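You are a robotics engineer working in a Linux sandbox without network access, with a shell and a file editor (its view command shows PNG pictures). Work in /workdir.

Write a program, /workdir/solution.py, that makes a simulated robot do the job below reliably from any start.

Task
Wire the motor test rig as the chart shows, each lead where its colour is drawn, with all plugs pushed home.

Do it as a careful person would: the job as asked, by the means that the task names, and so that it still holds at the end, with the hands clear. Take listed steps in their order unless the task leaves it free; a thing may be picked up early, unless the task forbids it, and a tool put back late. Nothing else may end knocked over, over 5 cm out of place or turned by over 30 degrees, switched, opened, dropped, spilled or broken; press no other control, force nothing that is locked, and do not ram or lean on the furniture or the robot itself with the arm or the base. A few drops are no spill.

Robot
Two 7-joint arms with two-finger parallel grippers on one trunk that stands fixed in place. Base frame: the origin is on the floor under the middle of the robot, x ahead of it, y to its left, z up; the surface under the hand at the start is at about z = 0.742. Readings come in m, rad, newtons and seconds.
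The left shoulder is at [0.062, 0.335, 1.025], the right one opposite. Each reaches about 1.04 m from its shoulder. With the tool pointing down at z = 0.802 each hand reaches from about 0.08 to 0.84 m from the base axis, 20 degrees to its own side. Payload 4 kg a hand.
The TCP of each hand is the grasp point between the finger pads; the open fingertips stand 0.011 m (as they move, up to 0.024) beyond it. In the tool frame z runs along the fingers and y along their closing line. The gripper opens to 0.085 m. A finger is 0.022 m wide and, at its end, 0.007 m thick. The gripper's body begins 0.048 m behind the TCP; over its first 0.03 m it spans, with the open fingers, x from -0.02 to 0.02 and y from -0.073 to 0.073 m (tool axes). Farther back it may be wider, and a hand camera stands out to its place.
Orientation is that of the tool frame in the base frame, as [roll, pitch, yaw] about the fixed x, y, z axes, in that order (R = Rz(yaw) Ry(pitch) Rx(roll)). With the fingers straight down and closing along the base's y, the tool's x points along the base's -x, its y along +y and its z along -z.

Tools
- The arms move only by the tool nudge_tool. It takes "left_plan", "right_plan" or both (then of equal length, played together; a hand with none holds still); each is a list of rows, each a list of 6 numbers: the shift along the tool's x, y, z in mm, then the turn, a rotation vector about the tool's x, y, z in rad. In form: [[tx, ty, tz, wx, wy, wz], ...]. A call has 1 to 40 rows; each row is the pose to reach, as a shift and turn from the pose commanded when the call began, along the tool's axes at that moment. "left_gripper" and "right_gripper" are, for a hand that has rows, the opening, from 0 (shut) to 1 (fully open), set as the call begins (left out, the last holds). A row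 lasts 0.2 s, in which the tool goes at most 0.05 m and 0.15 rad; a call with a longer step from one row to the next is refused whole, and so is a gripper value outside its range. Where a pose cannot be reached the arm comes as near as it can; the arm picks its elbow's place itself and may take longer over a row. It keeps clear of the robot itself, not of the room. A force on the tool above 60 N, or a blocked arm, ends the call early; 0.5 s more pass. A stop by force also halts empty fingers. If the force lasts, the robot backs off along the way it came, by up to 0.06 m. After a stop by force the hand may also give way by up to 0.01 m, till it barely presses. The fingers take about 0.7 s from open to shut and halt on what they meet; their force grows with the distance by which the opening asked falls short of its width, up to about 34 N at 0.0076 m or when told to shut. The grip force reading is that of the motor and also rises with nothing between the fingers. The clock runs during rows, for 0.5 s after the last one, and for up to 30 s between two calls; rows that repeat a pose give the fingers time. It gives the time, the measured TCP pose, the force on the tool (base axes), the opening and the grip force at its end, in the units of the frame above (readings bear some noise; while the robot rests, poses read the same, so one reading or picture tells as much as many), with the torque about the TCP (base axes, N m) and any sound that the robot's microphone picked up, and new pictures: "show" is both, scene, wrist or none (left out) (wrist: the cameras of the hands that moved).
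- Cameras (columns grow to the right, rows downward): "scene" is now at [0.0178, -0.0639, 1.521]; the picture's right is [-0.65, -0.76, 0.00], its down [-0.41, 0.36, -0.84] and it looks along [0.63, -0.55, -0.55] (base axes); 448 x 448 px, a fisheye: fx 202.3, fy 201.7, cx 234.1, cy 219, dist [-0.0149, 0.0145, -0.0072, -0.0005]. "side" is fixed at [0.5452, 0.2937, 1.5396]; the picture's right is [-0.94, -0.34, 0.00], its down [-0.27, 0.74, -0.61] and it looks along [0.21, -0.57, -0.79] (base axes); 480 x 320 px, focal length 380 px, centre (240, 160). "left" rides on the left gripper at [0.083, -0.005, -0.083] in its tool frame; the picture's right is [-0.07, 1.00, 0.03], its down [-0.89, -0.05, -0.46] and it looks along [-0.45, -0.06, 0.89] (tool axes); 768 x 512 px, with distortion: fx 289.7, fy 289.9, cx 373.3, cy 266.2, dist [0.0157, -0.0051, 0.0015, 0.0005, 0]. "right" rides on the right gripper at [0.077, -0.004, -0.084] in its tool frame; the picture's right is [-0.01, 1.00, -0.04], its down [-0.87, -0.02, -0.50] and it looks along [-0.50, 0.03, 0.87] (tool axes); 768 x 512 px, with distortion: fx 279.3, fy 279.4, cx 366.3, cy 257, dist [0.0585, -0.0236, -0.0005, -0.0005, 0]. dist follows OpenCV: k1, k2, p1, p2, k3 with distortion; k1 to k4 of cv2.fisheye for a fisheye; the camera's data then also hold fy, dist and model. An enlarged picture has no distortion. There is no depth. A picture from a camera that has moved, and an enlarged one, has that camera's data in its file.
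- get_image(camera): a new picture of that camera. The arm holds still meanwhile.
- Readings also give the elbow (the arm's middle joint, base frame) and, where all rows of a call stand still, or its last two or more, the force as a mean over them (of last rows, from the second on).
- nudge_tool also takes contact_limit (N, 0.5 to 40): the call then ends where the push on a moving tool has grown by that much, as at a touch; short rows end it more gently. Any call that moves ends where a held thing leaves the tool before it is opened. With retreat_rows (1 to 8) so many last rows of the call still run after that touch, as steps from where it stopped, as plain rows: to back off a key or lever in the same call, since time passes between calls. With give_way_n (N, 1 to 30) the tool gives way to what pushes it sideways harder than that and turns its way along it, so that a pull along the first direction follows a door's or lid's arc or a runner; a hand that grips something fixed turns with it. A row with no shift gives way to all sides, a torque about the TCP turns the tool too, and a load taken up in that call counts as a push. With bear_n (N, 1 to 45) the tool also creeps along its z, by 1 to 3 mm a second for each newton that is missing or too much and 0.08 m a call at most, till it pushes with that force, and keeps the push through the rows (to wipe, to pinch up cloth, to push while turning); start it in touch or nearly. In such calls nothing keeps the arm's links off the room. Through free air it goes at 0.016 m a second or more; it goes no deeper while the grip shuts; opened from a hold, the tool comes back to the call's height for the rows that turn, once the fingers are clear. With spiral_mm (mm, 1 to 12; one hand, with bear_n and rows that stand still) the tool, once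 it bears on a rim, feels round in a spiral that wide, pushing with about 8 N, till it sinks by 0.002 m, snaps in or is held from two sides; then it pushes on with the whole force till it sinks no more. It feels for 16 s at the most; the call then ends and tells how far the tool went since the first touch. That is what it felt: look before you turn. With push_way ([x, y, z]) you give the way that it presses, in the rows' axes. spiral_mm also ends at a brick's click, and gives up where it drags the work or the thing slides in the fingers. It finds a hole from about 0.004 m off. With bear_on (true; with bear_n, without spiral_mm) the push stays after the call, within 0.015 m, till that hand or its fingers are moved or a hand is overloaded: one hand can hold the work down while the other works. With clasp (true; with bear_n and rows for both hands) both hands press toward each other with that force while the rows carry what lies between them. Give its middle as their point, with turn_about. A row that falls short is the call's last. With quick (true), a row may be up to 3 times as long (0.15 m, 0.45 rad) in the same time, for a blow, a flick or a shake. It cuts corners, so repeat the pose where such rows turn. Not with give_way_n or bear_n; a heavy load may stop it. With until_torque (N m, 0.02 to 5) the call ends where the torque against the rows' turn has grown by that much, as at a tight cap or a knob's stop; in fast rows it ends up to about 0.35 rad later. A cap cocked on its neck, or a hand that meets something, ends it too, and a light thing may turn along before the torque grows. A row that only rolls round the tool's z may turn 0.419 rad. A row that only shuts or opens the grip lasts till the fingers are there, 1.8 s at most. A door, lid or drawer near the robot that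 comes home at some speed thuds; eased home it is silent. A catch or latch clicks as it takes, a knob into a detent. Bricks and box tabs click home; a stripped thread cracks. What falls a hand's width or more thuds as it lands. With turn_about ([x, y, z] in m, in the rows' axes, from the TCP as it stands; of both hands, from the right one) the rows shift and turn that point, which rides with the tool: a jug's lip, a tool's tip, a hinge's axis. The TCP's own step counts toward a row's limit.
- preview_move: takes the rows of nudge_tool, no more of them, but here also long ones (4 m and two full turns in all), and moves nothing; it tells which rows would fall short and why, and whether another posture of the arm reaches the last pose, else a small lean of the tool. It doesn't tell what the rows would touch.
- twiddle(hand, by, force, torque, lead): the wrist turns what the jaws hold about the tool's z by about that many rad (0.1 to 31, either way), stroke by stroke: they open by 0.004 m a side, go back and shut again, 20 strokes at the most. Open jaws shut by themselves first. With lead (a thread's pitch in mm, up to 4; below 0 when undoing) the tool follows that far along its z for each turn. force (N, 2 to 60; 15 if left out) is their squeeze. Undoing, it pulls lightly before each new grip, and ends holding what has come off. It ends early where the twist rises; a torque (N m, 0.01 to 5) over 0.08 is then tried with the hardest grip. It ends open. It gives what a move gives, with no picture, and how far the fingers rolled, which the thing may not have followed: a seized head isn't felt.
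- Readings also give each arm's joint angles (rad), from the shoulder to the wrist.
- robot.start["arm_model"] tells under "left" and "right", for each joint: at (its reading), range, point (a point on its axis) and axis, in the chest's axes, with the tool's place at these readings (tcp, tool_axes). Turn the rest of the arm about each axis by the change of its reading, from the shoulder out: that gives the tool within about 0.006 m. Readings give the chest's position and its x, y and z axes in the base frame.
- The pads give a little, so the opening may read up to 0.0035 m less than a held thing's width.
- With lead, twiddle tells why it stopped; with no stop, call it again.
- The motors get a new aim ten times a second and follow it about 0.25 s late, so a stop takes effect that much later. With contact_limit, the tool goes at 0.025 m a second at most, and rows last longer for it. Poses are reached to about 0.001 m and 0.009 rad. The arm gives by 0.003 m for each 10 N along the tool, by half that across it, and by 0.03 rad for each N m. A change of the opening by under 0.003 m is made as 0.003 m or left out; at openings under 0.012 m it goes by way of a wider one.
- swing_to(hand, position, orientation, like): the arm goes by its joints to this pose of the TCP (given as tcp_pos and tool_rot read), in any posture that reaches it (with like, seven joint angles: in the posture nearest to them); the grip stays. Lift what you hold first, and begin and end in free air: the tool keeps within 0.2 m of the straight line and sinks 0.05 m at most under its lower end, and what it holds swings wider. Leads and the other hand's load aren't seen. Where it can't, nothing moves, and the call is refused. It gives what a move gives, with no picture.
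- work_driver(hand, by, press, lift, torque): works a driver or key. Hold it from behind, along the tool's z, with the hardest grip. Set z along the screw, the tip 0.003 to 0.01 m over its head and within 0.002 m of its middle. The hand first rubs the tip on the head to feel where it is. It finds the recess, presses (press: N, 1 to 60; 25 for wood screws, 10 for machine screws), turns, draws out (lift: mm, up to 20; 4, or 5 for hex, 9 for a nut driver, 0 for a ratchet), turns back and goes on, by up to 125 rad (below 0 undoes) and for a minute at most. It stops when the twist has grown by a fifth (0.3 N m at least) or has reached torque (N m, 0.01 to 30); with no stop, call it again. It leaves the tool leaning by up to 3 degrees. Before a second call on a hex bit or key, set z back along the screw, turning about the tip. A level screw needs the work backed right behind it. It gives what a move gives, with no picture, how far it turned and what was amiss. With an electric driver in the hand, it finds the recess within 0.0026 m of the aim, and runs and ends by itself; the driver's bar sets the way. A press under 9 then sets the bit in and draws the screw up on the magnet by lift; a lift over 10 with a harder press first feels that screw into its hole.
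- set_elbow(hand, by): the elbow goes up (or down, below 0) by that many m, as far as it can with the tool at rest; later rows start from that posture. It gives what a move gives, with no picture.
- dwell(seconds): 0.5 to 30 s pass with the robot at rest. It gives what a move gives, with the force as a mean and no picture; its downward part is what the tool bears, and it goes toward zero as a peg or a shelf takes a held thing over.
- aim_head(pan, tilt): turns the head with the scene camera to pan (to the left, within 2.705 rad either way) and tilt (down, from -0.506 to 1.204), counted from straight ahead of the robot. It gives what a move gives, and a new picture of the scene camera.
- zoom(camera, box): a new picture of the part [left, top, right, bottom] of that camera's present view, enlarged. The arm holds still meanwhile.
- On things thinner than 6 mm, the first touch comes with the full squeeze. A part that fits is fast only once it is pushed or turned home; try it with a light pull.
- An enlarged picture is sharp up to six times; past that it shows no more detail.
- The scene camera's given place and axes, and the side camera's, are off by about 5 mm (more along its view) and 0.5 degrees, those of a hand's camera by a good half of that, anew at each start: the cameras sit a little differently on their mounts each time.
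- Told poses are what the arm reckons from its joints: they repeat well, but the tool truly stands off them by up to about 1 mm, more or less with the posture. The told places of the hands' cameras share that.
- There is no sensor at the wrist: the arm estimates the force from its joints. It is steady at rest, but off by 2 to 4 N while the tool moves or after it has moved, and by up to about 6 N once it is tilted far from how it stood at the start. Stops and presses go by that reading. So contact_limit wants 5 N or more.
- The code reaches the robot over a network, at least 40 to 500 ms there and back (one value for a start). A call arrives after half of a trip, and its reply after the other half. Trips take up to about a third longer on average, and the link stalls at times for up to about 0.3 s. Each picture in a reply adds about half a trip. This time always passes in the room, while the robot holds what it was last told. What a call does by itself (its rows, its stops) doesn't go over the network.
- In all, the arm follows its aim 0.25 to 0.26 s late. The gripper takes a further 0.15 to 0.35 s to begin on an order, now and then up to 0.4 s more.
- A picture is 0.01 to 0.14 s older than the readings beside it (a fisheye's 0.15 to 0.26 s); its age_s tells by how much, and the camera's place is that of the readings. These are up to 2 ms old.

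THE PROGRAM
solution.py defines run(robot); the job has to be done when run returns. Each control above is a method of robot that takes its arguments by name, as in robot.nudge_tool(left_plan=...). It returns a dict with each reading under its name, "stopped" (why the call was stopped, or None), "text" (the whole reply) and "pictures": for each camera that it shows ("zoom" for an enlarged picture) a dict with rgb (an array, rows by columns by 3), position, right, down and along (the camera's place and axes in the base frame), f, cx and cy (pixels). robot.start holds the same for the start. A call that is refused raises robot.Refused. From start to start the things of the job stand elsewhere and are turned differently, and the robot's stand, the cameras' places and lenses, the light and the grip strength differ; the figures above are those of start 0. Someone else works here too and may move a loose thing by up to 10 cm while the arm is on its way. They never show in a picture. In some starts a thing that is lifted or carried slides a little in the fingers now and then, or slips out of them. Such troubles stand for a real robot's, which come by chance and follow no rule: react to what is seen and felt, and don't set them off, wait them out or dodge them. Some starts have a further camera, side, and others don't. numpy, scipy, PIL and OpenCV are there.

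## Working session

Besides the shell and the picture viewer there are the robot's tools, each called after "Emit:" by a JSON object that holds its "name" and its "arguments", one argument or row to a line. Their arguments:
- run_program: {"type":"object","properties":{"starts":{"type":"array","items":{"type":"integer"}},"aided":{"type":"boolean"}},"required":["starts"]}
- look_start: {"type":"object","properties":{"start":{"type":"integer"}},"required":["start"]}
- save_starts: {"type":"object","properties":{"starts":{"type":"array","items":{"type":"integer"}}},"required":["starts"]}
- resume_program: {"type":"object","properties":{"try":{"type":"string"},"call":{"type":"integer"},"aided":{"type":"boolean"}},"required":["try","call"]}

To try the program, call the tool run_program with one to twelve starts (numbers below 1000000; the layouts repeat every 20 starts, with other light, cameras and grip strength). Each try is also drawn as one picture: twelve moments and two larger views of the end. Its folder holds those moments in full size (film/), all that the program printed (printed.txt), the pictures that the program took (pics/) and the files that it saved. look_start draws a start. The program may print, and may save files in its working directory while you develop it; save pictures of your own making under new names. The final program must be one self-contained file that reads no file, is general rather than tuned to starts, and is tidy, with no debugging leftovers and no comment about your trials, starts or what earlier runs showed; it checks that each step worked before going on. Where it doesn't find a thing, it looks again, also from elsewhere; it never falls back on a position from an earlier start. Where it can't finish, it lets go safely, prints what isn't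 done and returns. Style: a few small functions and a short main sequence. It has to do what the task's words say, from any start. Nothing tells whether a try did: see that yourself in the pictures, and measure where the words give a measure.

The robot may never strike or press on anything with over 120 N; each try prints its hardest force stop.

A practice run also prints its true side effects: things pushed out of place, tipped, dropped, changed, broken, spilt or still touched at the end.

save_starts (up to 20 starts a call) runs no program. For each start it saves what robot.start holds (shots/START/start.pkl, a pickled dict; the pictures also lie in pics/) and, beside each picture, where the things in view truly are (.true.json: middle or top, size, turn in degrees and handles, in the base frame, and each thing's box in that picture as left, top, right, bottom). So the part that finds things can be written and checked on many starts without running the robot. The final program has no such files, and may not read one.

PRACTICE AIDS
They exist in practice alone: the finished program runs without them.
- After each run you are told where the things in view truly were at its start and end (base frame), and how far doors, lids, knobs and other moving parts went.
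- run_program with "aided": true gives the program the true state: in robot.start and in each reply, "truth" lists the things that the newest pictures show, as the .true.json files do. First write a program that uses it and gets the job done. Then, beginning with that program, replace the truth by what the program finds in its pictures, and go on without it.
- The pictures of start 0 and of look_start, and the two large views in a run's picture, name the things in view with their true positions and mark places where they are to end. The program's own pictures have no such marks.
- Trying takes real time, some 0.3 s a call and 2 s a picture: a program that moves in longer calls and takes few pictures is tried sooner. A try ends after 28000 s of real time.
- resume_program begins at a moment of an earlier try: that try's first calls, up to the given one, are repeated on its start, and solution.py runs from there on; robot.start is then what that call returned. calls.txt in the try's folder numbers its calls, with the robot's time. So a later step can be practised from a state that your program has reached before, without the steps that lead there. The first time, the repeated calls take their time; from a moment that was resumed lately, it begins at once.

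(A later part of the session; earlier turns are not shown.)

Emit:
{"name": "run_program", "arguments": {
  "starts": [302,303,304,305,306,307,312,313,314,318,319,300]
}}

```text
start 302: the program ran to its end; ended at 1509 s after 716 calls; force stops 0; side effects: none; picture: runs/029_start302/film.png
truly, at the start (base frame, m): black lead middle [0.865, -0.175, 0.737]; black plug middle [0.867, -0.233, 0.737], turned -109.0 degrees; black plug middle [0.828, -0.137, 0.737], turned 90.0 degrees; red lead middle [0.778, -0.262, 0.735]; red plug middle [0.76, -0.08, 0.737], turned -84.0 degrees; red plug middle [0.779, -0.431, 0.737], turned 17.0 degrees; orange lead middle [0.687, -0.438, 0.742]; orange plug middle [0.671, -0.353, 0.742], turned -121.0 degrees; orange plug middle [0.618, -0.538, 0.738], turned 98.0 degrees; yellow lead middle [0.746, -0.567, 0.75]; yellow plug middle [0.695, -0.512, 0.737], turned -138.0 degrees; yellow plug middle [0.695, -0.609, 0.737], turned 98.0 degrees; blue lead middle [0.695, -0.389, 0.741]; blue plug middle [0.751, -0.233, 0.737], turned 148.0 degrees; blue plug middle [0.626, -0.507, 0.743], turned -89.0 degrees; knurled nut middle [0.586, 0.127, 0.738], turned -142.0 degrees
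truly, at the end (base frame, m): black lead middle [0.614, -0.233, 0.777]; black plug middle [0.572, -0.332, 0.777], turned 169.0 degrees; black plug middle [0.615, -0.126, 0.777], turned -98.0 degrees; red lead middle [0.639, -0.226, 0.782]; red plug middle [0.595, -0.23, 0.777], turned -105.0 degrees; red plug middle [0.607, -0.167, 0.777], turned -119.0 degrees; orange lead middle [0.61, -0.323, 0.781]; orange plug middle [0.587, -0.271, 0.777], turned -141.0 degrees; orange plug middle [0.568, -0.371, 0.777], turned -143.0 degrees; yellow lead middle [0.575, -0.457, 0.788]; yellow plug middle [0.539, -0.522, 0.777], turned -147.0 degrees; yellow plug middle [0.561, -0.413, 0.777], turned -81.0 degrees; blue lead middle [0.606, -0.503, 0.778]; blue plug middle [0.553, -0.454, 0.777], turned -114.0 degrees; blue plug middle [0.533, -0.556, 0.777], turned -58.0 degrees
All plugs are home.
sim 1509 real 1952 cpu 147

start 303: the program ran to its end; ended at 1916 s after 932 calls; force stops 0; side effects: none; picture: runs/029_start303/film.png
truly, at the start (base frame, m): black lead middle [0.673, -0.304, 0.757]; black plug middle [0.688, -0.223, 0.743], turned -68.0 degrees; black plug middle [0.687, -0.349, 0.74], turned 1.0 degrees; red lead middle [0.808, -0.156, 0.747]; red plug middle [0.866, -0.11, 0.741], turned 50.0 degrees; red plug middle [0.855, -0.076, 0.742], turned -163.0 degrees; orange lead middle [0.801, -0.074, 0.738]; orange plug middle [0.75, -0.009, 0.74], turned 144.0 degrees; orange plug middle [0.76, -0.053, 0.741], turned 171.0 degrees; yellow lead middle [0.68, -0.574, 0.741]; yellow plug middle [0.644, -0.648, 0.745], turned 0.0 degrees; yellow plug middle [0.666, -0.579, 0.741], turned 111.0 degrees; blue lead middle [0.691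, -0.56, 0.742]; blue plug middle [0.752, -0.506, 0.741], turned -80.0 degrees; blue plug middle [0.773, -0.587, 0.741], turned 20.0 degrees; crossbar middle [0.641, 0.346, 0.744], turned -118.0 degrees
truly, at the end (base frame, m): black lead middle [0.646, -0.256, 0.783]; black plug middle [0.623, -0.12, 0.78], turned -105.0 degrees; black plug middle [0.601, -0.325, 0.78], turned -94.0 degrees; red lead middle [0.67, -0.187, 0.772]; red plug middle [0.618, -0.161, 0.78], turned -125.0 degrees; red plug middle [0.61, -0.226, 0.781], turned -138.0 degrees; orange lead middle [0.612, -0.28, 0.787]; orange plug middle [0.607, -0.26, 0.781], turned -54.0 degrees; orange plug middle [0.597, -0.365, 0.78], turned -97.0 degrees; yellow lead middle [0.581, -0.438, 0.779]; yellow plug middle [0.58, -0.518, 0.78], turned -116.0 degrees; yellow plug middle [0.59, -0.413, 0.78], turned -150.0 degrees; blue lead middle [0.644, -0.541, 0.781]; blue plug middle [0.584, -0.454, 0.78], turned -168.0 degrees; blue plug middle [0.575, -0.559, 0.78], turned -139.0 degrees
All plugs are home.
sim 1916 real 2481 cpu 195

start 304: the program ran to its end; ended at 1723 s after 834 calls; force stops 0; side effects: none; picture: runs/029_start304/film.png
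truly, at the start (base frame, m): black lead middle [0.629, 0.553, 0.752]; black plug middle [0.612, 0.557, 0.75], turned 154.0 degrees; black plug middle [0.622, 0.468, 0.75], turned -177.0 degrees; red lead middle [0.69, 0.452, 0.752]; red plug middle [0.673, 0.365, 0.75], turned -32.0 degrees; red plug middle [0.737, 0.381, 0.75], turned 127.0 degrees; orange lead middle [0.629, 0.439, 0.754]; orange plug middle [0.703, 0.307, 0.755], turned -5.0 degrees; orange plug middle [0.541, 0.575, 0.75], turned 14.0 degrees; yellow lead middle [0.75, 0.294, 0.755]; yellow plug middle [0.625, 0.329, 0.75], turned -46.0 degrees; yellow plug middle [0.82, 0.209, 0.75], turned -155.0 degrees; blue lead middle [0.871, 0.128, 0.748]; blue plug middle [0.916, 0.076, 0.751], turned -87.0 degrees; blue plug middle [0.836, 0.041, 0.75], turned -162.0 degrees; square pillar middle [0.475, 0.657, 0.811], turned -87.0 degrees
truly, at the end (base frame, m): black lead middle [0.553, 0.329, 0.791]; black plug middle [0.455, 0.39, 0.79], turned -67.0 degrees; black plug middle [0.589, 0.231, 0.79], turned -87.0 degrees; red lead middle [0.513, 0.372, 0.814]; red plug middle [0.523, 0.31, 0.79], turned -67.0 degrees; red plug middle [0.481, 0.358, 0.79], turned -98.0 degrees; orange lead middle [0.616, 0.294, 0.786]; orange plug middle [0.615, 0.199, 0.79], turned -102.0 degrees; orange plug middle [0.549, 0.278, 0.79], turned -92.0 degrees; yellow lead middle [0.736, 0.145, 0.793]; yellow plug middle [0.644, 0.163, 0.79], turned -109.0 degrees; yellow plug middle [0.713, 0.081, 0.79], turned -115.0 degrees; blue lead middle [0.752, 0.098, 0.807]; blue plug middle [0.738, 0.05, 0.79], turned -128.0 degrees; blue plug middle [0.667, 0.13, 0.79], turned -158.0 degrees; square pillar middle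 [0.475, 0.657, 0.811], turned -87.0 degrees
All plugs are home.
sim 1722 real 2173 cpu 149

start 305: the program ran to its end; ended at 2497 s after 1084 calls; force stops 0; side effects: none; picture: runs/029_start305/film.png
truly, at the start (base frame, m): black lead middle [0.726, -0.104, 0.751]; black plug middle [0.679, -0.169, 0.748], turned 179.0 degrees; black plug middle [0.68, -0.095, 0.744], turned -41.0 degrees; red lead middle [0.774, -0.138, 0.753]; red plug middle [0.752, -0.2, 0.744], turned -169.0 degrees; red plug middle [0.812, -0.185, 0.744], turned -156.0 degrees; orange lead middle [0.753, -0.137, 0.75]; orange plug middle [0.766, 0.014, 0.744], turned -3.0 degrees; orange plug middle [0.698, -0.235, 0.747], turned -29.0 degrees; yellow lead middle [0.761, -0.295, 0.75]; yellow plug middle [0.693, -0.29, 0.746], turned 3.0 degrees; yellow plug middle [0.726, -0.252, 0.746], turned -161.0 degrees; blue lead middle [0.805, -0.505, 0.746]; blue plug middle [0.789, -0.542, 0.748], turned 85.0 degrees; blue plug middle [0.794, -0.408, 0.745], turned -15.0 degrees; knurled nut middle [0.584, 0.133, 0.745], turned -54.0 degrees
truly, at the end (base frame, m): black lead middle [0.661, -0.123, 0.788]; black plug middle [0.608, -0.242, 0.784], turned -45.0 degrees; black plug middle [0.597, -0.038, 0.784], turned -94.0 degrees; red lead middle [0.654, -0.126, 0.807]; red plug middle [0.604, -0.143, 0.784], turned -86.0 degrees; red plug middle [0.598, -0.081, 0.784], turned -150.0 degrees; orange lead middle [0.643, -0.207, 0.786]; orange plug middle [0.605, -0.186, 0.784], turned -140.0 degrees; orange plug middle [0.608, -0.289, 0.784], turned -172.0 degrees; yellow lead middle [0.622, -0.363, 0.783]; yellow plug middle [0.621, -0.439, 0.784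], turned -113.0 degrees; yellow plug middle [0.607, -0.333, 0.784], turned 122.0 degrees; blue lead middle [0.684, -0.409, 0.783]; blue plug middle [0.616, -0.373, 0.784], turned -136.0 degrees; blue plug middle [0.623, -0.476, 0.784], turned -64.0 degrees; crossbar middle [0.533, 0.385, 0.748], turned -73.0 degrees
All plugs are home.
sim 2497 real 3176 cpu 196

start 306: the program ran to its end; ended at 2512 s after 1178 calls; force stops 1, the hardest at 60 N; side effects: none; picture: runs/029_start306/film.png
truly, at the start (base frame, m): black lead middle [0.706, -0.109, 0.75]; black plug middle [0.702, -0.181, 0.741], turned -2.0 degrees; black plug middle [0.697, -0.138, 0.741], turned 33.0 degrees; red lead middle [0.859, -0.007, 0.739]; red plug middle [0.825, 0.087, 0.741], turned 35.0 degrees; red plug middle [0.816, -0.042, 0.741], turned 25.0 degrees; orange lead middle [0.792, -0.216, 0.76]; orange plug middle [0.756, -0.218, 0.741], turned -163.0 degrees; orange plug middle [0.761, -0.279, 0.741], turned 164.0 degrees; yellow lead middle [0.816, -0.328, 0.746]; yellow plug middle [0.757, -0.323, 0.741], turned 2.0 degrees; yellow plug middle [0.755, -0.377, 0.741], turned 146.0 degrees; blue lead middle [0.809, -0.431, 0.751]; blue plug middle [0.787, -0.43, 0.744], turned 73.0 degrees; blue plug middle [0.712, -0.439, 0.741], turned 151.0 degrees; knurled nut middle [0.531, 0.255, 0.742], turned -138.0 degrees
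truly, at the end (base frame, m): black lead middle [0.629, -0.066, 0.79]; black plug middle [0.607, -0.174, 0.781], turned -123.0 degrees; black plug middle [0.599, 0.032, 0.781], turned -138.0 degrees; red lead middle [0.654, -0.012, 0.776]; red plug middle [0.604, -0.07, 0.781], turned -90.0 degrees; red plug middle [0.602, -0.005, 0.781], turned -85.0 degrees; orange lead middle [0.663, -0.131, 0.769]; orange plug middle [0.605, -0.112, 0.781], turned -120.0 degrees; orange plug middle [0.609, -0.21, 0.781], turned -66.0 degrees; yellow lead middle [0.674, -0.306, 0.775]; yellow plug middle [0.609, -0.261, 0.781], turned -140.0 degrees; yellow plug middle [0.613, -0.367, 0.781], turned -125.0 degrees; blue lead middle [0.667, -0.347, 0.79]; blue plug middle [0.611, -0.3, 0.781], turned -121.0 degrees; blue plug middle [0.615, -0.406, 0.781], turned -104.0 degrees; crossbar middle [0.566, 0.475, 0.745], turned -75.0 degrees
All plugs are home.
sim 2512 real 3331 cpu 348

start 307: the program ran to its end; ended at 4854 s after 2636 calls; force stops 0; side effects: none; picture: runs/029_start307/film.png
truly, at the start (base frame, m): black lead middle [0.69, -0.101, 0.745]; black plug middle [0.623, 0.018, 0.738], turned 171.0 degrees; black plug middle [0.687, -0.208, 0.741], turned -113.0 degrees; red lead middle [0.724, -0.035, 0.738]; red plug middle [0.701, 0.039, 0.738], turned 137.0 degrees; red plug middle [0.761, -0.152, 0.738], turned -147.0 degrees; orange lead middle [0.695, -0.432, 0.741]; orange plug middle [0.682, -0.533, 0.739], turned 176.0 degrees; orange plug middle [0.641, -0.443, 0.739], turned 59.0 degrees; yellow lead middle [0.7, -0.483, 0.741]; yellow plug middle [0.646, -0.513, 0.738], turned -67.0 degrees; yellow plug middle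 [0.669, -0.585, 0.738], turned -110.0 degrees; blue lead middle [0.715, -0.469, 0.745]; blue plug middle [0.743, -0.423, 0.738], turned 116.0 degrees; blue plug middle [0.652, -0.548, 0.738], turned 154.0 degrees; knurled nut middle [0.554, 0.181, 0.74], turned -44.0 degrees
truly, at the end (base frame, m): black lead middle [0.629, -0.141, 0.772]; black plug middle [0.572, -0.242, 0.779], turned -82.0 degrees; black plug middle [0.582, -0.034, 0.778], turned 60.0 degrees; red lead middle [0.633, -0.129, 0.776]; red plug middle [0.58, -0.143, 0.778], turned -119.0 degrees; red plug middle [0.584, -0.08, 0.778], turned -156.0 degrees; orange lead middle [0.636, -0.282, 0.786]; orange plug middle [0.568, -0.283, 0.779], turned -104.0 degrees; orange plug middle [0.575, -0.184, 0.779], turned -155.0 degrees; yellow lead middle [0.642, -0.327, 0.791]; yellow plug middle [0.633, -0.296, 0.777], turned -147.0 degrees; yellow plug middle [0.554, -0.432, 0.778], turned -42.0 degrees; blue lead middle [0.77, -0.192, 0.75]; blue plug middle [0.695, -0.315, 0.768], turned 169.0 degrees; blue plug middle [0.775, -0.128, 0.744], turned -86.0 degrees
TIME [0, 1, 2, 3, 4, 5, 8]
sim 4854 real 6790 cpu 543

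start 312: the program ran to its end; ended at 1782 s after 909 calls; force stops 0; side effects: none; picture: runs/029_start312/film.png
truly, at the start (base frame, m): black lead middle [0.843, -0.056, 0.745]; black plug middle [0.784, -0.003, 0.743], turned 100.0 degrees; black plug middle [0.775, -0.165, 0.743], turned -89.0 degrees; red lead middle [0.714, -0.19, 0.746]; red plug middle [0.694, -0.331, 0.743], turned -37.0 degrees; red plug middle [0.725, -0.146, 0.765], turned -91.0 degrees; orange lead middle [0.725, -0.14, 0.752]; orange plug middle [0.76, -0.273, 0.744], turned -149.0 degrees; orange plug middle [0.687, -0.03, 0.745], turned -1.0 degrees; yellow lead middle [0.781, -0.508, 0.746]; yellow plug middle [0.701, -0.493, 0.744], turned 178.0 degrees; yellow plug middle [0.705, -0.544, 0.744], turned 115.0 degrees; blue lead middle [0.677, -0.411, 0.745]; blue plug middle [0.64, -0.5, 0.745], turned 119.0 degrees; blue plug middle [0.69, -0.292, 0.743], turned 154.0 degrees; knurled nut middle [0.557, 0.159, 0.745], turned -92.0 degrees
truly, at the end (base frame, m): black lead middle [0.63, -0.143, 0.794]; black plug middle [0.602, -0.208, 0.783], turned -99.0 degrees; black plug middle [0.604, -0.003, 0.784], turned -127.0 degrees; red lead middle [0.635, -0.119, 0.789]; red plug middle [0.603, -0.043, 0.784], turned -133.0 degrees; red plug middle [0.604, -0.106, 0.784], turned -97.0 degrees; orange lead middle [0.629, -0.18, 0.795]; orange plug middle [0.601, -0.25, 0.783], turned -135.0 degrees; orange plug middle [0.602, -0.148, 0.784], turned -140.0 degrees; yellow lead middle [0.671, -0.374, 0.789]; yellow plug middle [0.6, -0.401, 0.783], turned -97.0 degrees; yellow plug middle [0.6, -0.296, 0.783], turned -134.0 degrees; blue lead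 middle [0.619, -0.335, 0.79]; blue plug middle [0.599, -0.441, 0.783], turned -103.0 degrees; blue plug middle [0.6, -0.336, 0.783], turned -126.0 degrees
All plugs are home.
sim 1782 real 2605 cpu 238

start 313: the program ran to its end; ended at 2052 s after 984 calls; force stops 0; side effects: none; picture: runs/029_start313/film.png
truly, at the start (base frame, m): black lead middle [0.726, -0.196, 0.748]; black plug middle [0.693, -0.089, 0.746], turned -149.0 degrees; black plug middle [0.785, -0.151, 0.746], turned 121.0 degrees; red lead middle [0.696, 0.028, 0.759]; red plug middle [0.688, 0.029, 0.747], turned -12.0 degrees; red plug middle [0.689, 0.073, 0.748], turned -144.0 degrees; orange lead middle [0.765, -0.041, 0.752]; orange plug middle [0.75, 0.06, 0.746], turned 56.0 degrees; orange plug middle [0.688, -0.181, 0.75], turned -172.0 degrees; yellow lead middle [0.718, -0.42, 0.752]; yellow plug middle [0.676, -0.47, 0.746], turned 179.0 degrees; yellow plug middle [0.767, -0.498, 0.746], turned -73.0 degrees; blue lead middle [0.783, -0.408, 0.747]; blue plug middle [0.819, -0.453, 0.746], turned -174.0 degrees; blue plug middle [0.724, -0.361, 0.749], turned 179.0 degrees; knurled nut middle [0.619, 0.196, 0.748], turned -133.0 degrees
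truly, at the end (base frame, m): black lead middle [0.657, -0.114, 0.792]; black plug middle [0.609, -0.192, 0.786], turned -115.0 degrees; black plug middle [0.606, 0.014, 0.786], turned -123.0 degrees; red lead middle [0.636, -0.107, 0.815]; red plug middle [0.607, -0.092, 0.786], turned -138.0 degrees; red plug middle [0.607, -0.026, 0.787], turned -132.0 degrees; orange lead middle [0.682, -0.174, 0.78]; orange plug middle [0.609, -0.13, 0.786], turned -107.0 degrees; orange plug middle [0.61, -0.231, 0.786], turned -90.0 degrees; yellow lead middle [0.669, -0.337, 0.79]; yellow plug middle [0.609, -0.274, 0.787], turned -38.0 degrees; yellow plug middle [0.611, -0.387, 0.786], turned -149.0 degrees; blue lead middle [0.611, -0.353, 0.788]; blue plug middle [0.613, -0.424, 0.787], turned -91.0 degrees; blue plug middle [0.604, -0.319, 0.787], turned 121.0 degrees; crossbar middle [0.59, 0.483, 0.75], turned -96.0 degrees
All plugs are home.
sim 2052 real 2632 cpu 191

start 314: the program ran to its end; ended at 3108 s after 1706 calls; force stops 3, the hardest at 78 N; side effects: none; picture: runs/029_start314/film.png
truly, at the start (base frame, m): black lead middle [0.761, -0.23, 0.752]; black plug middle [0.77, -0.163, 0.753], turned 91.0 degrees; black plug middle [0.662, -0.305, 0.757], turned 89.0 degrees; red lead middle [0.824, -0.234, 0.752]; red plug middle [0.801, -0.084, 0.753], turned 149.0 degrees; red plug middle [0.796, -0.326, 0.754], turned 97.0 degrees; orange lead middle [0.678, -0.368, 0.759]; orange plug middle [0.659, -0.246, 0.758], turned -100.0 degrees; orange plug middle [0.632, -0.485, 0.757], turned 88.0 degrees; yellow lead middle [0.648, -0.593, 0.76]; yellow plug middle [0.619, -0.576, 0.753], turned 18.0 degrees; yellow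 plug middle [0.641, -0.662, 0.753], turned -138.0 degrees; blue lead middle [0.743, -0.571, 0.754]; blue plug middle [0.674, -0.565, 0.755], turned -22.0 degrees; blue plug middle [0.79, -0.58, 0.756], turned 152.0 degrees; knurled nut middle [0.594, 0.018, 0.754], turned -119.0 degrees
truly, at the end (base frame, m): black lead middle [0.653, -0.287, 0.79]; black plug middle [0.6, -0.156, 0.793], turned -141.0 degrees; black plug middle [0.57, -0.358, 0.793], turned -95.0 degrees; red lead middle [0.627, -0.226, 0.794]; red plug middle [0.585, -0.256, 0.793], turned -85.0 degrees; red plug middle [0.595, -0.194, 0.793], turned -119.0 degrees; orange lead middle [0.602, -0.312, 0.796]; orange plug middle [0.577, -0.3, 0.793], turned -160.0 degrees; orange plug middle [0.564, -0.398, 0.793], turned -99.0 degrees; yellow lead middle [0.577, -0.494, 0.795]; yellow plug middle [0.541, -0.551, 0.793], turned -124.0 degrees; yellow plug middle [0.555, -0.446, 0.793], turned -148.0 degrees; blue lead middle [0.588, -0.508, 0.797]; blue plug middle [0.534, -0.585, 0.793], turned -51.0 degrees; blue plug middle [0.549, -0.485, 0.793], turned -146.0 degrees
All plugs are home.
sim 3108 real 4333 cpu 241

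start 318: the program ran to its end; ended at 1993 s after 933 calls; force stops 0; side effects: none; picture: runs/029_start318/film.png
truly, at the start (base frame, m): black lead middle [0.848, -0.07, 0.744]; black plug middle [0.771, -0.036, 0.748], turned 76.0 degrees; black plug middle [0.807, -0.034, 0.747], turned -55.0 degrees; red lead middle [0.661, -0.22, 0.774]; red plug middle [0.669, -0.108, 0.747], turned -134.0 degrees; red plug middle [0.67, -0.188, 0.747], turned 34.0 degrees; orange lead middle [0.764, -0.078, 0.745]; orange plug middle [0.715, 0.068, 0.747], turned 145.0 degrees; orange plug middle [0.758, -0.098, 0.747], turned -164.0 degrees; yellow lead middle [0.678, -0.383, 0.75]; yellow plug middle [0.661, -0.485, 0.75], turned 138.0 degrees; yellow plug middle [0.689, -0.242, 0.748], turned 180.0 degrees; blue lead middle [0.741, -0.442, 0.745]; blue plug middle [0.678, -0.341, 0.748], turned -14.0 degrees; blue plug middle [0.768, -0.548, 0.748], turned 156.0 degrees; crossbar middle [0.57, 0.38, 0.751], turned -109.0 degrees
truly, at the end (base frame, m): black lead middle [0.619, -0.109, 0.787]; black plug middle [0.587, -0.23, 0.787], turned -93.0 degrees; black plug middle [0.581, -0.022, 0.787], turned 91.0 degrees; red lead middle [0.59, -0.136, 0.785]; red plug middle [0.581, -0.061, 0.787], turned 65.0 degrees; red plug middle [0.587, -0.13, 0.787], turned -128.0 degrees; orange lead middle [0.623, -0.216, 0.799]; orange plug middle [0.587, -0.166, 0.787], turned -69.0 degrees; orange plug middle [0.586, -0.272, 0.787], turned -137.0 degrees; yellow lead middle [0.654, -0.39, 0.778]; yellow plug middle [0.585, -0.423, 0.787], turned -101.0 degrees; yellow plug middle [0.585, -0.318, 0.787], turned -139.0 degrees; blue lead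 middle [0.657, -0.421, 0.793]; blue plug middle [0.585, -0.464, 0.787], turned -109.0 degrees; blue plug middle [0.584, -0.359, 0.787], turned -150.0 degrees
All plugs are home.
sim 1993 real 2560 cpu 180

start 319: the program ran to its end; ended at 1415 s after 749 calls; force stops 0; side effects: none; picture: runs/029_start319/film.png
truly, at the start (base frame, m): black lead middle [0.776, -0.103, 0.763]; black plug middle [0.697, -0.056, 0.75], turned 82.0 degrees; black plug middle [0.686, -0.127, 0.751], turned 156.0 degrees; red lead middle [0.867, -0.201, 0.754]; red plug middle [0.919, -0.161, 0.747], turned 22.0 degrees; red plug middle [0.819, -0.188, 0.748], turned 161.0 degrees; orange lead middle [0.666, -0.441, 0.752]; orange plug middle [0.647, -0.451, 0.748], turned 53.0 degrees; orange plug middle [0.654, -0.543, 0.748], turned -164.0 degrees; yellow lead middle [0.737, -0.435, 0.748]; yellow plug middle [0.676, -0.504, 0.75], turned 172.0 degrees; yellow plug middle [0.765, -0.368, 0.748], turned -20.0 degrees; blue lead middle [0.68, -0.503, 0.755]; blue plug middle [0.7, -0.611, 0.747], turned -142.0 degrees; blue plug middle [0.639, -0.413, 0.767], turned 4.0 degrees; knurled nut middle [0.628, 0.124, 0.749], turned -65.0 degrees
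truly, at the end (base frame, m): black lead middle [0.633, -0.201, 0.789]; black plug middle [0.59, -0.277, 0.788], turned -143.0 degrees; black plug middle [0.618, -0.073, 0.787], turned -164.0 degrees; red lead middle [0.595, -0.165, 0.791]; red plug middle [0.606, -0.173, 0.788], turned -97.0 degrees; red plug middle [0.613, -0.112, 0.787], turned -152.0 degrees; orange lead middle [0.652, -0.246, 0.786]; orange plug middle [0.599, -0.215, 0.788], turned -134.0 degrees; orange plug middle [0.586, -0.314, 0.787], turned -99.0 degrees; yellow lead middle [0.62, -0.457, 0.803]; yellow plug middle [0.564, -0.467, 0.787], turned -114.0 degrees; yellow plug middle [0.579, -0.362, 0.787], turned -131.0 degrees; blue lead middle [0.611, -0.478, 0.806]; blue plug middle [0.572, -0.402, 0.787], turned -159.0 degrees; blue plug middle [0.559, -0.506, 0.787], turned -116.0 degrees
All plugs are home.
sim 1415 real 2024 cpu 152

start 300: the program ran to its end; ended at 3167 s after 1449 calls; force stops 0; side effects: none; picture: runs/029_start300/film.png
truly, at the start (base frame, m): black lead middle [0.736, -0.054, 0.758]; black plug middle [0.732, -0.011, 0.748], turned -2.0 degrees; black plug middle [0.66, 0.023, 0.748], turned -86.0 degrees; red lead middle [0.717, -0.145, 0.751]; red plug middle [0.656, -0.129, 0.751], turned -4.0 degrees; red plug middle [0.655, -0.201, 0.751], turned 74.0 degrees; orange lead middle [0.697, -0.453, 0.75]; orange plug middle [0.705, -0.57, 0.748], turned -68.0 degrees; orange plug middle [0.645, -0.478, 0.748], turned 160.0 degrees; yellow lead middle [0.734, -0.383, 0.75]; yellow plug middle [0.642, -0.285, 0.751], turned 151.0 degrees; yellow plug middle [0.706, -0.521, 0.748], turned -93.0 degrees; blue lead middle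 [0.676, -0.526, 0.76]; blue plug middle [0.6, -0.54, 0.749], turned 105.0 degrees; blue plug middle [0.637, -0.536, 0.748], turned 160.0 degrees; knurled nut middle [0.561, 0.194, 0.749], turned -110.0 degrees
truly, at the end (base frame, m): black lead middle [0.62, -0.122, 0.79]; black plug middle [0.568, -0.241, 0.788], turned -49.0 degrees; black plug middle [0.583, -0.034, 0.788], turned -34.0 degrees; red lead middle [0.653, -0.15, 0.785]; red plug middle [0.576, -0.144, 0.788], turned -125.0 degrees; red plug middle [0.581, -0.079, 0.788], turned -132.0 degrees; orange lead middle [0.626, -0.263, 0.774]; orange plug middle [0.564, -0.287, 0.788], turned -147.0 degrees; orange plug middle [0.573, -0.183, 0.788], turned -118.0 degrees; yellow lead middle [0.624, -0.37, 0.782]; yellow plug middle [0.553, -0.437, 0.788], turned -105.0 degrees; yellow plug middle [0.561, -0.331, 0.788], turned -125.0 degrees; blue lead middle [0.615, -0.428, 0.788]; blue plug middle [0.557, -0.372, 0.788], turned -145.0 degrees; blue plug middle [0.55, -0.477, 0.788], turned -107.0 degrees
All plugs are home.
sim 3167 real 3928 cpu 385
```

```bash
cd /workdir; grep "passed its limit\|STOPPED\|blocked" runs/029_*/log.txt | cut -c1-260; grep -c TWIST runs/029_*/log.txt | tr '\n' ' '; grep -c REJECT runs/029_*/log.txt | tr '\n' ' '; echo; cat dev/lx.py; grep "PRESS\|SETBACK\|HOIST\|laid\|REJECT\|TWIST" runs/029_start307/log.txt | cut -c1-110 | sed 's/wire_all wire try_plug attempt//' | tail -130
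```

```text
runs/029_start305/log.txt:[354 825s]   STOPPED twiddle the grip shut on nothing [[-0.0024762631549211313, 0.9999904982829467, -0.003587682345458114, 73.58876008792492], [0.999994934050229, 0.0024690668617761593, -0.0020088759820278607, 0.07797003812186176], [-
runs/029_start306/log.txt:[900 1948s]   play {} the force on the tool passed its limit at 60 N (the readings are from after the   at [-51.1  81.5  39.3] d [1.8 1.4 7.3] F [ 1.5 -1.3  4.4] w 5.2
runs/029_start307/log.txt:[1364 2500s]   STOPPED twiddle the grip shut on nothing [[0.0008576111911144356, 0.9999983667097475, 0.0015909371082948693, 113.13283393978898], [0.999997632251386, -0.0008544265161147644, -0.002001361274321592, -0.04774537385935673],
runs/029_start314/log.txt:[316 650s]   play {} the force on the tool passed its limit at 60 N (the readings are from after the   at [26.4 -0.5 93.8] d [-0.6  2.4 12.2] F [ 0.8 -0.8  1.4] w 0.0
runs/029_start314/log.txt:[870 1639s]   play {} the force on the tool passed its limit at 78 N (the readings are from after the   at [220.   -1.5  97.6] d [ 2.3  4.4 29.1] F [ 0.4 -3.4  5.4] w 0.0
runs/029_start314/log.txt:[1124 2050s]   play {} the force on the tool passed its limit at 60 N (the readings are from after the   at [220.3   0.2  93.6] d [ 1.3  2.9 14.2] F [-0.6  0.8 -0.8] w 0.0
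runs/029_start314/log.txt:[1473 2647s]   STOPPED twiddle the grip shut on nothing [[0.004337226364163821, 0.9999750765385239, 0.005570885857673803, 180.28543322797913], [0.9999780940979648, -0.00430925000735008, -0.005024110724845936, 0.11805210428440205], [-0
runs/029_start300/log.txt:0 runs/029_start302/log.txt:1 runs/029_start303/log.txt:0 runs/029_start304/log.txt:0 runs/029_start305/log.txt:4 runs/029_start306/log.txt:0 runs/029_start307/log.txt:6 runs/029_start312/log.txt:0 runs/029_start313/log.txt:1 runs/029_start314/log.txt:9 runs/029_start318/log.txt:0 runs/029_start319/log.txt:0 runs/029_start300/log.txt:1 runs/029_start302/log.txt:1 runs/029_start303/log.txt:0 runs/029_start304/log.txt:0 runs/029_start305/log.txt:4 runs/029_start306/log.txt:0 runs/029_start307/log.txt:10 runs/029_start312/log.txt:0 runs/029_start313/log.txt:1 runs/029_start314/log.txt:14 runs/029_start318/log.txt:1 runs/029_start319/log.txt:0 
from ev import *
for a in sys.argv[2:]:
    s,n0,n1=a.split(':'); print('--',s)
    for n,l in lines(f'{int(sys.argv[1]):03d}_start{s}'):
        if int(n0)<=n<=int(n1): print(n,re.sub(r' +',' ',l).replace("play {'contact_limit': ",'cl').replace('tip(plug axes)','tip').replace('[ ','[').replace(' ]',']')[:170])
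[175 346s]  PRESS 0 2.8 h 2.8 True
[175 346s]  REJECT 0
[180 361s]  TWIST 1.7 ['fingers rolled: 1.693'] 25.2
[216 412s]  PRESS 0 2.9 h 2.9 True
[216 412s]  REJECT 0
[221 428s]  TWIST -3.4 ['fingers rolled: -3.403'] 25.2
[258 481s]  PRESS 0 2.4 h 2.4 True
[258 481s]  REJECT 0
[263 509s]  TWIST 5.1 ['fingers rolled: 5.096'] 24.8
[282 538s]  PRESS 0 0 h -0.0 True
[326 632s]  laid [-52.3 179.5   7.1] pin [ 0.5  0.9 -0. ]
[372 719s]  PRESS 4 0 h 0.1 True
[419 810s]  PRESS 5 0 h -0.0 True
[437 840s] SETBACK the fingers missed the plug <  advance pick
[464 891s]  laid [-41.2 180.6  11.1] pin [-0.7  0.7  0. ]
[507 971s]  PRESS 3 0 h 0.1 True
[563 1068s]  PRESS 1 0 h -0.0 True
[611 1152s] SETBACK the fingers missed the plug <  advance pick
[634 1193s] SETBACK the hand was held back as it rose < <genexpr>  advance rise
[636 1196s] SETBACK the hand was held up on its way < wire try_plug attempt advance lay_down travel
[666 1246s] SETBACK the hand was held up on its way < wire try_plug attempt advance lay_down travel
[687 1288s] SETBACK the fingers missed the plug <  advance pick
[708 1329s] SETBACK the hand was held up on its way <  advance insert travel
[711 1336s] SETBACK the hand was held up on its way < wire try_plug attempt advance lay_down travel
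[721 1356s]  PRESS 2 None h -14.0 False
[757 1428s] SETBACK the fingers missed the plug <  advance pick
[843 1593s] SETBACK the hand was held up on its way < wire try_plug attempt advance lay_down travel
[848 1602s]  REJECT 1
[867 1657s]  HOISTED
[875 1683s]  laid [-129.2  194.1   23.1] pin [-0.8  0.3 -0.5]
[880 1693s]  PRESS 1 None h -14.1 False
[932 1790s]  PRESS 1 0 h -0.1 True
[1019 1948s]  PRESS 2 0 h -0.1 True
[1078 2049s]  PRESS 8 0 h -0.1 True
[1134 2150s]  PRESS 6 0 h 0.0 True
[1156 2177s] SETBACK the fingers missed the plug <  advance pick
[1194 2236s] SETBACK the fingers missed the plug <  advance pick
[1218 2272s] SETBACK the fingers missed the plug <  advance pick
[1279 2366s]  PRESS 7 2.5 h 2.5 True
[1279 2366s]  REJECT 7
[1284 2381s]  TWIST 1.7 ['fingers rolled: 1.693'] 25.2
[1319 2427s]  PRESS 7 2.4 h 2.4 True
[1319 2427s]  REJECT 7
[1324 2444s]  TWIST -3.4 ['fingers rolled: -3.403'] 25.2
[1359 2494s]  PRESS 7 2.7 h 2.7 True
[1359 2494s]  REJECT 7
[1364 2523s]  TWIST 5.1 ['fingers rolled: 3.491', 'stopped: the grip shut on nothing'] 11.9
[1397 2567s]  PRESS 7 0 h 0.1 True
[1444 2645s] SETBACK the fingers missed the plug <  advance pick
[1474 2694s] SETBACK the fingers missed the plug <  advance pick
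[1501 2738s] SETBACK the hand was held up on its way < wire try_plug attempt advance lay_down travel
[1531 2790s] SETBACK the hand was held up on its way < wire try_plug attempt advance lay_down travel
[1635 3002s] SETBACK the fingers missed the plug <  advance pick
[1635 3002s]  REJECT 7
[1655 3046s] SETBACK the hand was held up on its way < wire try_plug attempt advance hoist travel
[1662 3079s]  laid [256.2 169.   22.8] pin [-0.5  0.7 -0.6]
[1666 3087s]  PRESS 7 None h -13.7 False
[1714 3183s]  PRESS 9 0 h 0.3 True
[1774 3280s] SETBACK the fingers missed the plug <  advance pick
[1834 3388s] SETBACK the hand was held up on its way < wire try_plug attempt advance lay_down travel
[1948 3578s] SETBACK the fingers missed the plug <  advance pick
[1948 3578s]  REJECT 6
[1975 3637s]  laid [256.6 168.4  22.4] pin [-0.4  0.7 -0.6]
[1983 3655s]  PRESS 6 None h -13.5 False
[2085 3832s] SETBACK the hand was held up on its way < wire try_plug attempt advance lay_down travel
[2178 4001s] SETBACK the fingers missed the plug <  advance pick
[2263 4140s] SETBACK the hand was held back as it rose < <genexpr>  advance rise
[2265 4142s] SETBACK the hand was held up on its way < wire try_plug attempt advance lay_down travel
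[2274 4156s]  PRESS 0 0 h 0.0 False
[2278 4161s]  PRESS 1 0 h 0.1 False
[2282 4168s]  PRESS 2 0 h -0.1 False
[2286 4173s]  PRESS 3 0 h 0.4 False
[2290 4178s]  PRESS 4 0 h 0.5 False
[2294 4184s]  PRESS 5 0 h 0.9 False
[2298 4189s]  PRESS 6 None h -13.7 False
[2305 4205s]  PRESS 7 None h -13.1 False
[2312 4221s]  PRESS 8 0 h 0.2 False
[2316 4226s]  PRESS 9 0 h 0.1 False
[2435 4440s] SETBACK the fingers missed the plug <  advance pick
[2523 4606s] SETBACK the fingers missed the plug <  advance pick
[2598 4741s] SETBACK the hand was held up on its way < wire try_plug attempt advance lay_down travel
[2603 4750s]  REJECT 9
[2623 4809s] SETBACK end < _run_module_as_main _run_code <module> run attempt <lambda>
```

View /workdir/runs/029_start307/film.png

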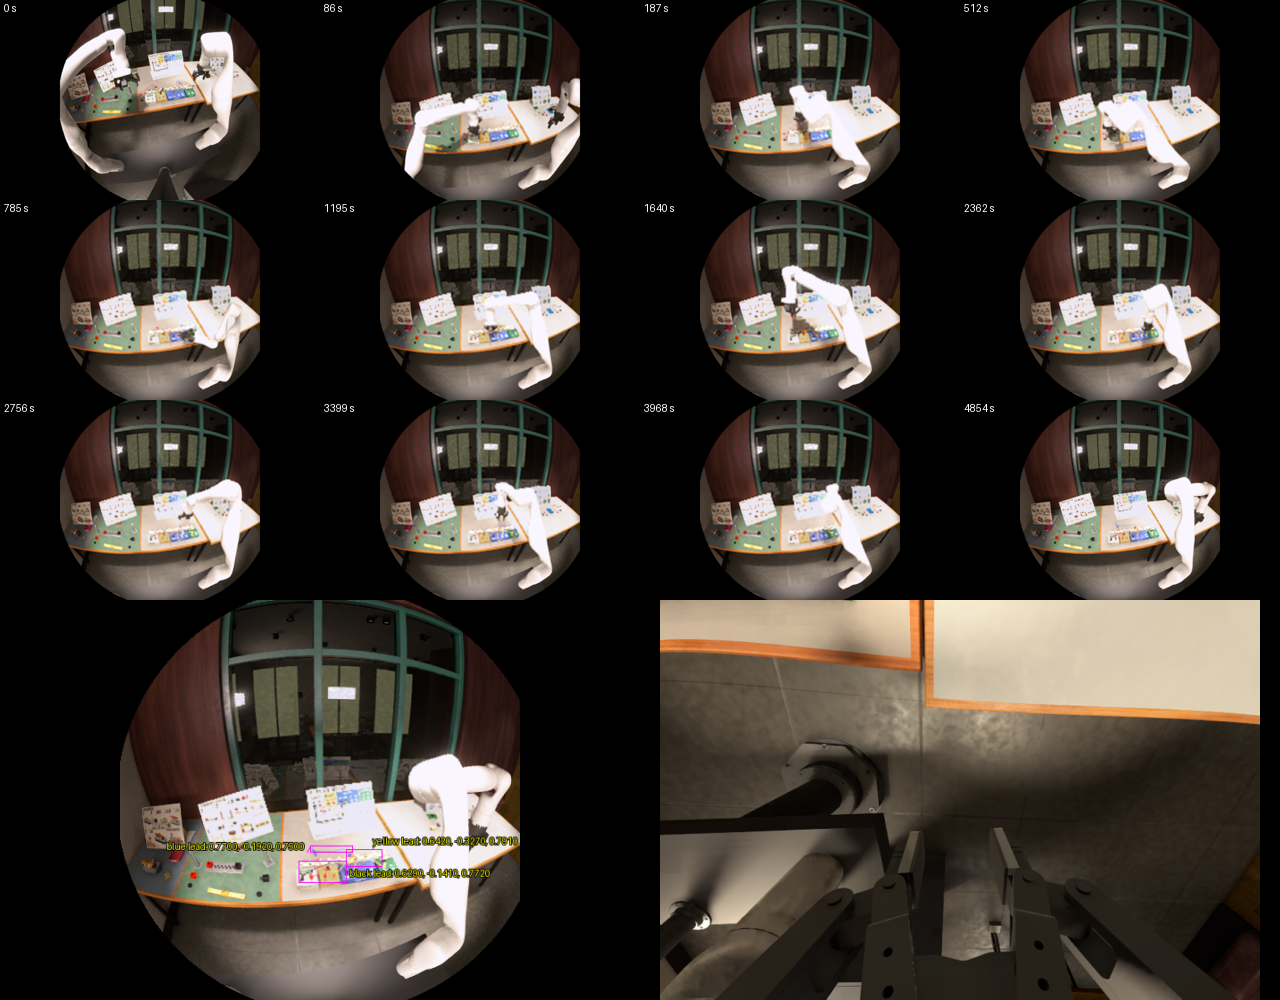

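```bash
cd /workdir/dev; cat vw.py; python3 lx.py 29 307:1397:1990 | grep -v "swing\|scan" | cut -c1-150
```

```text
# show views of the events at/after given calls: run start:n[:view] ...
from ev import *
T=[]
for a in sys.argv[2:]:
    s,n,*k=a.split(':')
    e=next(e for e in events(f'{int(sys.argv[1]):03d}_start{s}') if e['n']>=int(n) and e['views'])
    for i in (map(int,k[0]) if k else range(len(e['views']))):
        im=bgr(unpack(e['views'][i]).rgb); im=cv2.resize(im,(600,400),interpolation=cv2.INTER_AREA); cv2.putText(im,f"{s} {e['n']} {e['kind']}",(4,16),0,0.5,(255,0,255),2); T.append(im)
sheet(T,min(3,len(T)))
-- 307
1397 cl8} TOUCH at [113.1 -0.5 93.9] d [0.1 -0.5 13.1] F [-0.2 1.1 0.8] w 0.0
1397 PRESS 7 0 h 0.1 True
1410 SURVEY [178. 110. 0.] blue 0.09 [75 71 48]
1417 SURVEY [178. 20. 0.] 
1423 SURVEY [-72. 110. 0.] 
1432 INSPECT right blue 0.29 at [75.8 71.3 47.9] pin [-0.9 -0.3 -0.] sl [0.3 -0.9 0.3] moved 1
1432 plan 6.5 grasp 3.5 o20 sq1 slant -53.7 z [-0.5 -0.4 -0.8] socket 9 [0. 1.]
1443 play {'opening': 28.200000000000003} OUT at [109.9 93.2 116.9] d [-5.2 -3.9 -11.5] F [-1.6 0.4 -2.5] w 27.9
1444 SETBACK the fingers missed the plug < wire_all wire try_plug attempt advance pick
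1451 SURVEY [186. 110. 0.] 
1457 INSPECT right blue 0.38 at [73. 74.7 40.5] pin [-1. -0.2 0.1] sl [0.2 -0.9 0.4] moved 9
1457 plan 7.5 grasp 3.0 o57 sq0 slant 170.6 z [0. -0.2 -1.] socket None None
1467 play {} the held thing left the tool at [62.8 83.7 61.2] d [0.6 -0.6 -0.1] F [-1.5 0.4 -2.9] w 48.3
1468 play {} the held thing left the tool at [62.9 84.1 61.9] d [0.1 0.4 0.7] F [-0.6 1.9 -1.8] w 38.1
1474 SETBACK the fingers missed the plug < wire_all wire try_plug attempt advance pick
1486 INSPECT right blue 0.43 at [86.6 76.5 32.2] pin [-1. 0.1 0.] sl [-0. -0.7 0.7] moved 16
1486 plan 7.5 grasp 1.9 o57 sq0 slant 2.4 z [-0.1 0.1 -1.] socket None None
1498 picked w 47.9 miss [0.6 0. 1.4] F [0.5 0.5 -4.6]
1500 cl14} TOUCH at [97.6 89.6 112.4] d [-148.2 -93. 27.4] F [-2.3 -2. -4.2] w 47.9
1501 SETBACK the hand was held up on its way < wire try_plug attempt advance lay_down travel
1511 INSPECT right blue 0.40 at [89.4 75.6 35.3] pin [-0.9 0.4 0.2] sl [-0.4 -0.9 -0.1] moved 4
1511 plan 13.3 grasp 5.1 o56 sq0 slant -117.7 z [-0.1 -0.2 -1.] socket None None
1528 picked w 6.8 miss [-0.7 0. 4.2] F [-0.8 4.9 -2.5]
1530 cl14} TOUCH at [92.7 93.8 107.1] d [-84.5 -41.5 2.7] F [-7.4 -1.3 -4.7] w 6.8
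1531 SETBACK the hand was held up on its way < wire try_plug attempt advance lay_down travel
1546 SURVEY [147. 110. 0.] 
1559 SURVEY [147. 20. 0.] blue 0.08 [88 78 35]
1569 SURVEY [397. 110. 0.] 
1575 SURVEY [-103. 110. 0.] blue 0.08 [-8 38 49]
1585 SURVEY [147. 250. 0.] 
1595 SURVEY [397. 20. 0.] 
1601 SURVEY [-103. 20. 0.] 
1607 SURVEY [-103. 250. 0.] 
1618 SURVEY [397. 250. 0.] 
1624 INSPECT right blue 0.16 at [-8.1 38.6 48.8] pin [-0.8 -0.6 -0.3] sl [-0.5 0.8 -0.2] moved 18
1624 plan 4.6 grasp 2.1 o21 sq1 slant -35.3 z [-0.5 -0.4 -0.8] socket 9 [0. 1.]
1635 SETBACK the fingers missed the plug < wire_all wire try_plug attempt advance pick
1635 REJECT 7
1642 INSPECT right blue 1.00 at [113. 0. 55.] pin [0. 0. -1.] sl [-0.2 1. 0.] PULL moved 137
1642 plan 7.0 grasp 0.4 o20 sq0 slant -2.9 z [-0. 0. -1.] socket None None
1650 heard: pop
1650 picked w 11.9 miss [2. 0. -0.] F [2. 1.2 -3.5]
1654 cl14} TOUCH at [78.5 93.8 432.6] d [22.8 -75.2 -7.4] F [1.3 -1.7 -16.9] w 11.9
1655 SETBACK the hand was held up on its way < wire try_plug attempt advance hoist travel
1662 laid [256.2 169. 22.8] pin [-0.5 0.7 -0.6]
1666 PRESS 7 None h -13.7 False
1676 INSPECT right blue 0.91 at [269. 178.7 6.7] pin [-0.9 0.4 -0.] sl [0.4 0.9 -0.2] moved 23
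1676 plan 3.0 grasp 1.2 o21 sq1 slant -65.3 z [-0.4 0.1 -0.9] socket 9 [-0.2 1.]
1685 picked w 11.9 miss [-0.3 0. -0.2] F [1.1 0. -2.5]
1687 in hand 0.67 d [-0.3 0.1 0.3] tip [-0.3 -1.5 0.3] slant -65.3 -68.3 w 11.9
1691 in hand 0.79 d [-0.6 -0.6 1.4] tip [0.6 -0.5 1.] slant -68.3 -71.0 w 11.9
1693 cl7} TOUCH at [197.9 -8.4 85.3] d [-0.4 0.7 8.7] F [2.1 1.1 -4.1] w 11.9
1694 play {'bear_n': 16, 'spiral_mm': 3} SANK at [198.1 -8.2 79.9] d [0.3 0.2 -5.4] F [2.1 0.2 -1.6] w 11.9
1703 cl8} TOUCH at [219.9 0.6 99.4] d [-0.1 0.6 18.6] F [0.4 0.4 -1.2] w 0.0
1711 heard: snap
1712 pushed -0.1 F 19.0 in 1 True
1714 cl8} TOUCH at [220.7 0. 94.1] d [0.7 0. 13.3] F [-0.5 1.1 0.4] w 0.0
1714 PRESS 9 0 h 0.3 True
1729 SURVEY [182. 110. 0.] blue 0.25 [81 96 26] | blue 0.11 [77 92 18]
1735 SURVEY [182. 20. 0.] blue 0.10 [76 95 22]
1747 SURVEY [-68. 110. 0.] 
1757 SURVEY [182. 250. 0.] 
1763 INSPECT right blue 0.27 at [79.8 95.1 24.4] pin [-0.9 -0.2 0.3] sl [-0.2 1. 0.1] moved 6
1763 plan 4.6 grasp 2.2 o20 sq1 slant -89.4 z [-0.3 0.1 -1.] socket 7 [-0.8 0.6]
1774 SETBACK the fingers missed the plug < wire_all wire try_plug attempt advance pick
1780 SURVEY [194. 110. 0.] 
1787 SURVEY [194. 20. 0.] blue 0.32 [77 92 18]
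1800 SURVEY [-56. 110. 0.] 
1808 SURVEY [194. 250. 0.] 
1815 SURVEY [-56. 20. 0.] blue 0.45 [80 92 18]
1823 INSPECT right blue 0.42 at [79.4 90.6 17.3] pin [-0.1 -0.2 1.] sl [-0.2 1. 0.1] moved 1
1823 plan 4.8 grasp 1.0 o22 sq0 slant 176.2 z [0. 0.2 -1.] socket None None
1831 picked w 11.9 miss [-0.4 0. 0.6] F [1.1 0.2 -2.9]
1833 cl14} TOUCH at [150.6 129.8 99.7] d [-85. -45.4 14.7] F [-5.5 -1.9 -3.8] w 11.9
1834 SETBACK the hand was held up on its way < wire try_plug attempt advance lay_down travel
1857 SURVEY [156. 110. 0.] blue 0.10 [138 116 30]
1864 SURVEY [156. 20. 0.] 
1870 SURVEY [-94. 110. 0.] 
1879 SURVEY [156. 250. 0.] 
1885 SURVEY [-94. 20. 0.] 
1895 SURVEY [-94. 250. 0.] 
1901 SURVEY [-344. 110. 0.] 
1920 SURVEY [-344. 20. 0.] 
1936 INSPECT right blue 0.13 at [119.6 56.5 45.9] pin [1. 0. 0.3] sl [-0.3 0.2 0.9] moved 18
1936 plan 6.3 grasp 0.9 o21 sq0 slant 79.1 z [0.4 -0.2 -0.9] socket None None
1948 SETBACK the fingers missed the plug < wire_all wire try_plug attempt advance pick
1948 REJECT 6
1956 INSPECT right yellow 1.00 at [73. 0. 55.] pin [0. -0. -1.] sl [0.8 0.6 0.] PULL moved 62
1956 plan 7.1 grasp 0.5 o20 sq0 slant -13.5 z [-0.2 -0.2 -1.] socket None None
1966 heard: pop
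1966 picked w 11.9 miss [0.3 0. 0.2] F [-0.6 1.2 -3.9]
1975 laid [256.6 168.4 22.4] pin [-0.4 0.7 -0.6]
1983 PRESS 6 None h -13.5 False
```

```bash
cd /workdir/dev; python3 vw.py 29 307:1486:01 307:1511:0 307:1823:012 307:2590:01 307:2630:1
```

```text
(no output)
```

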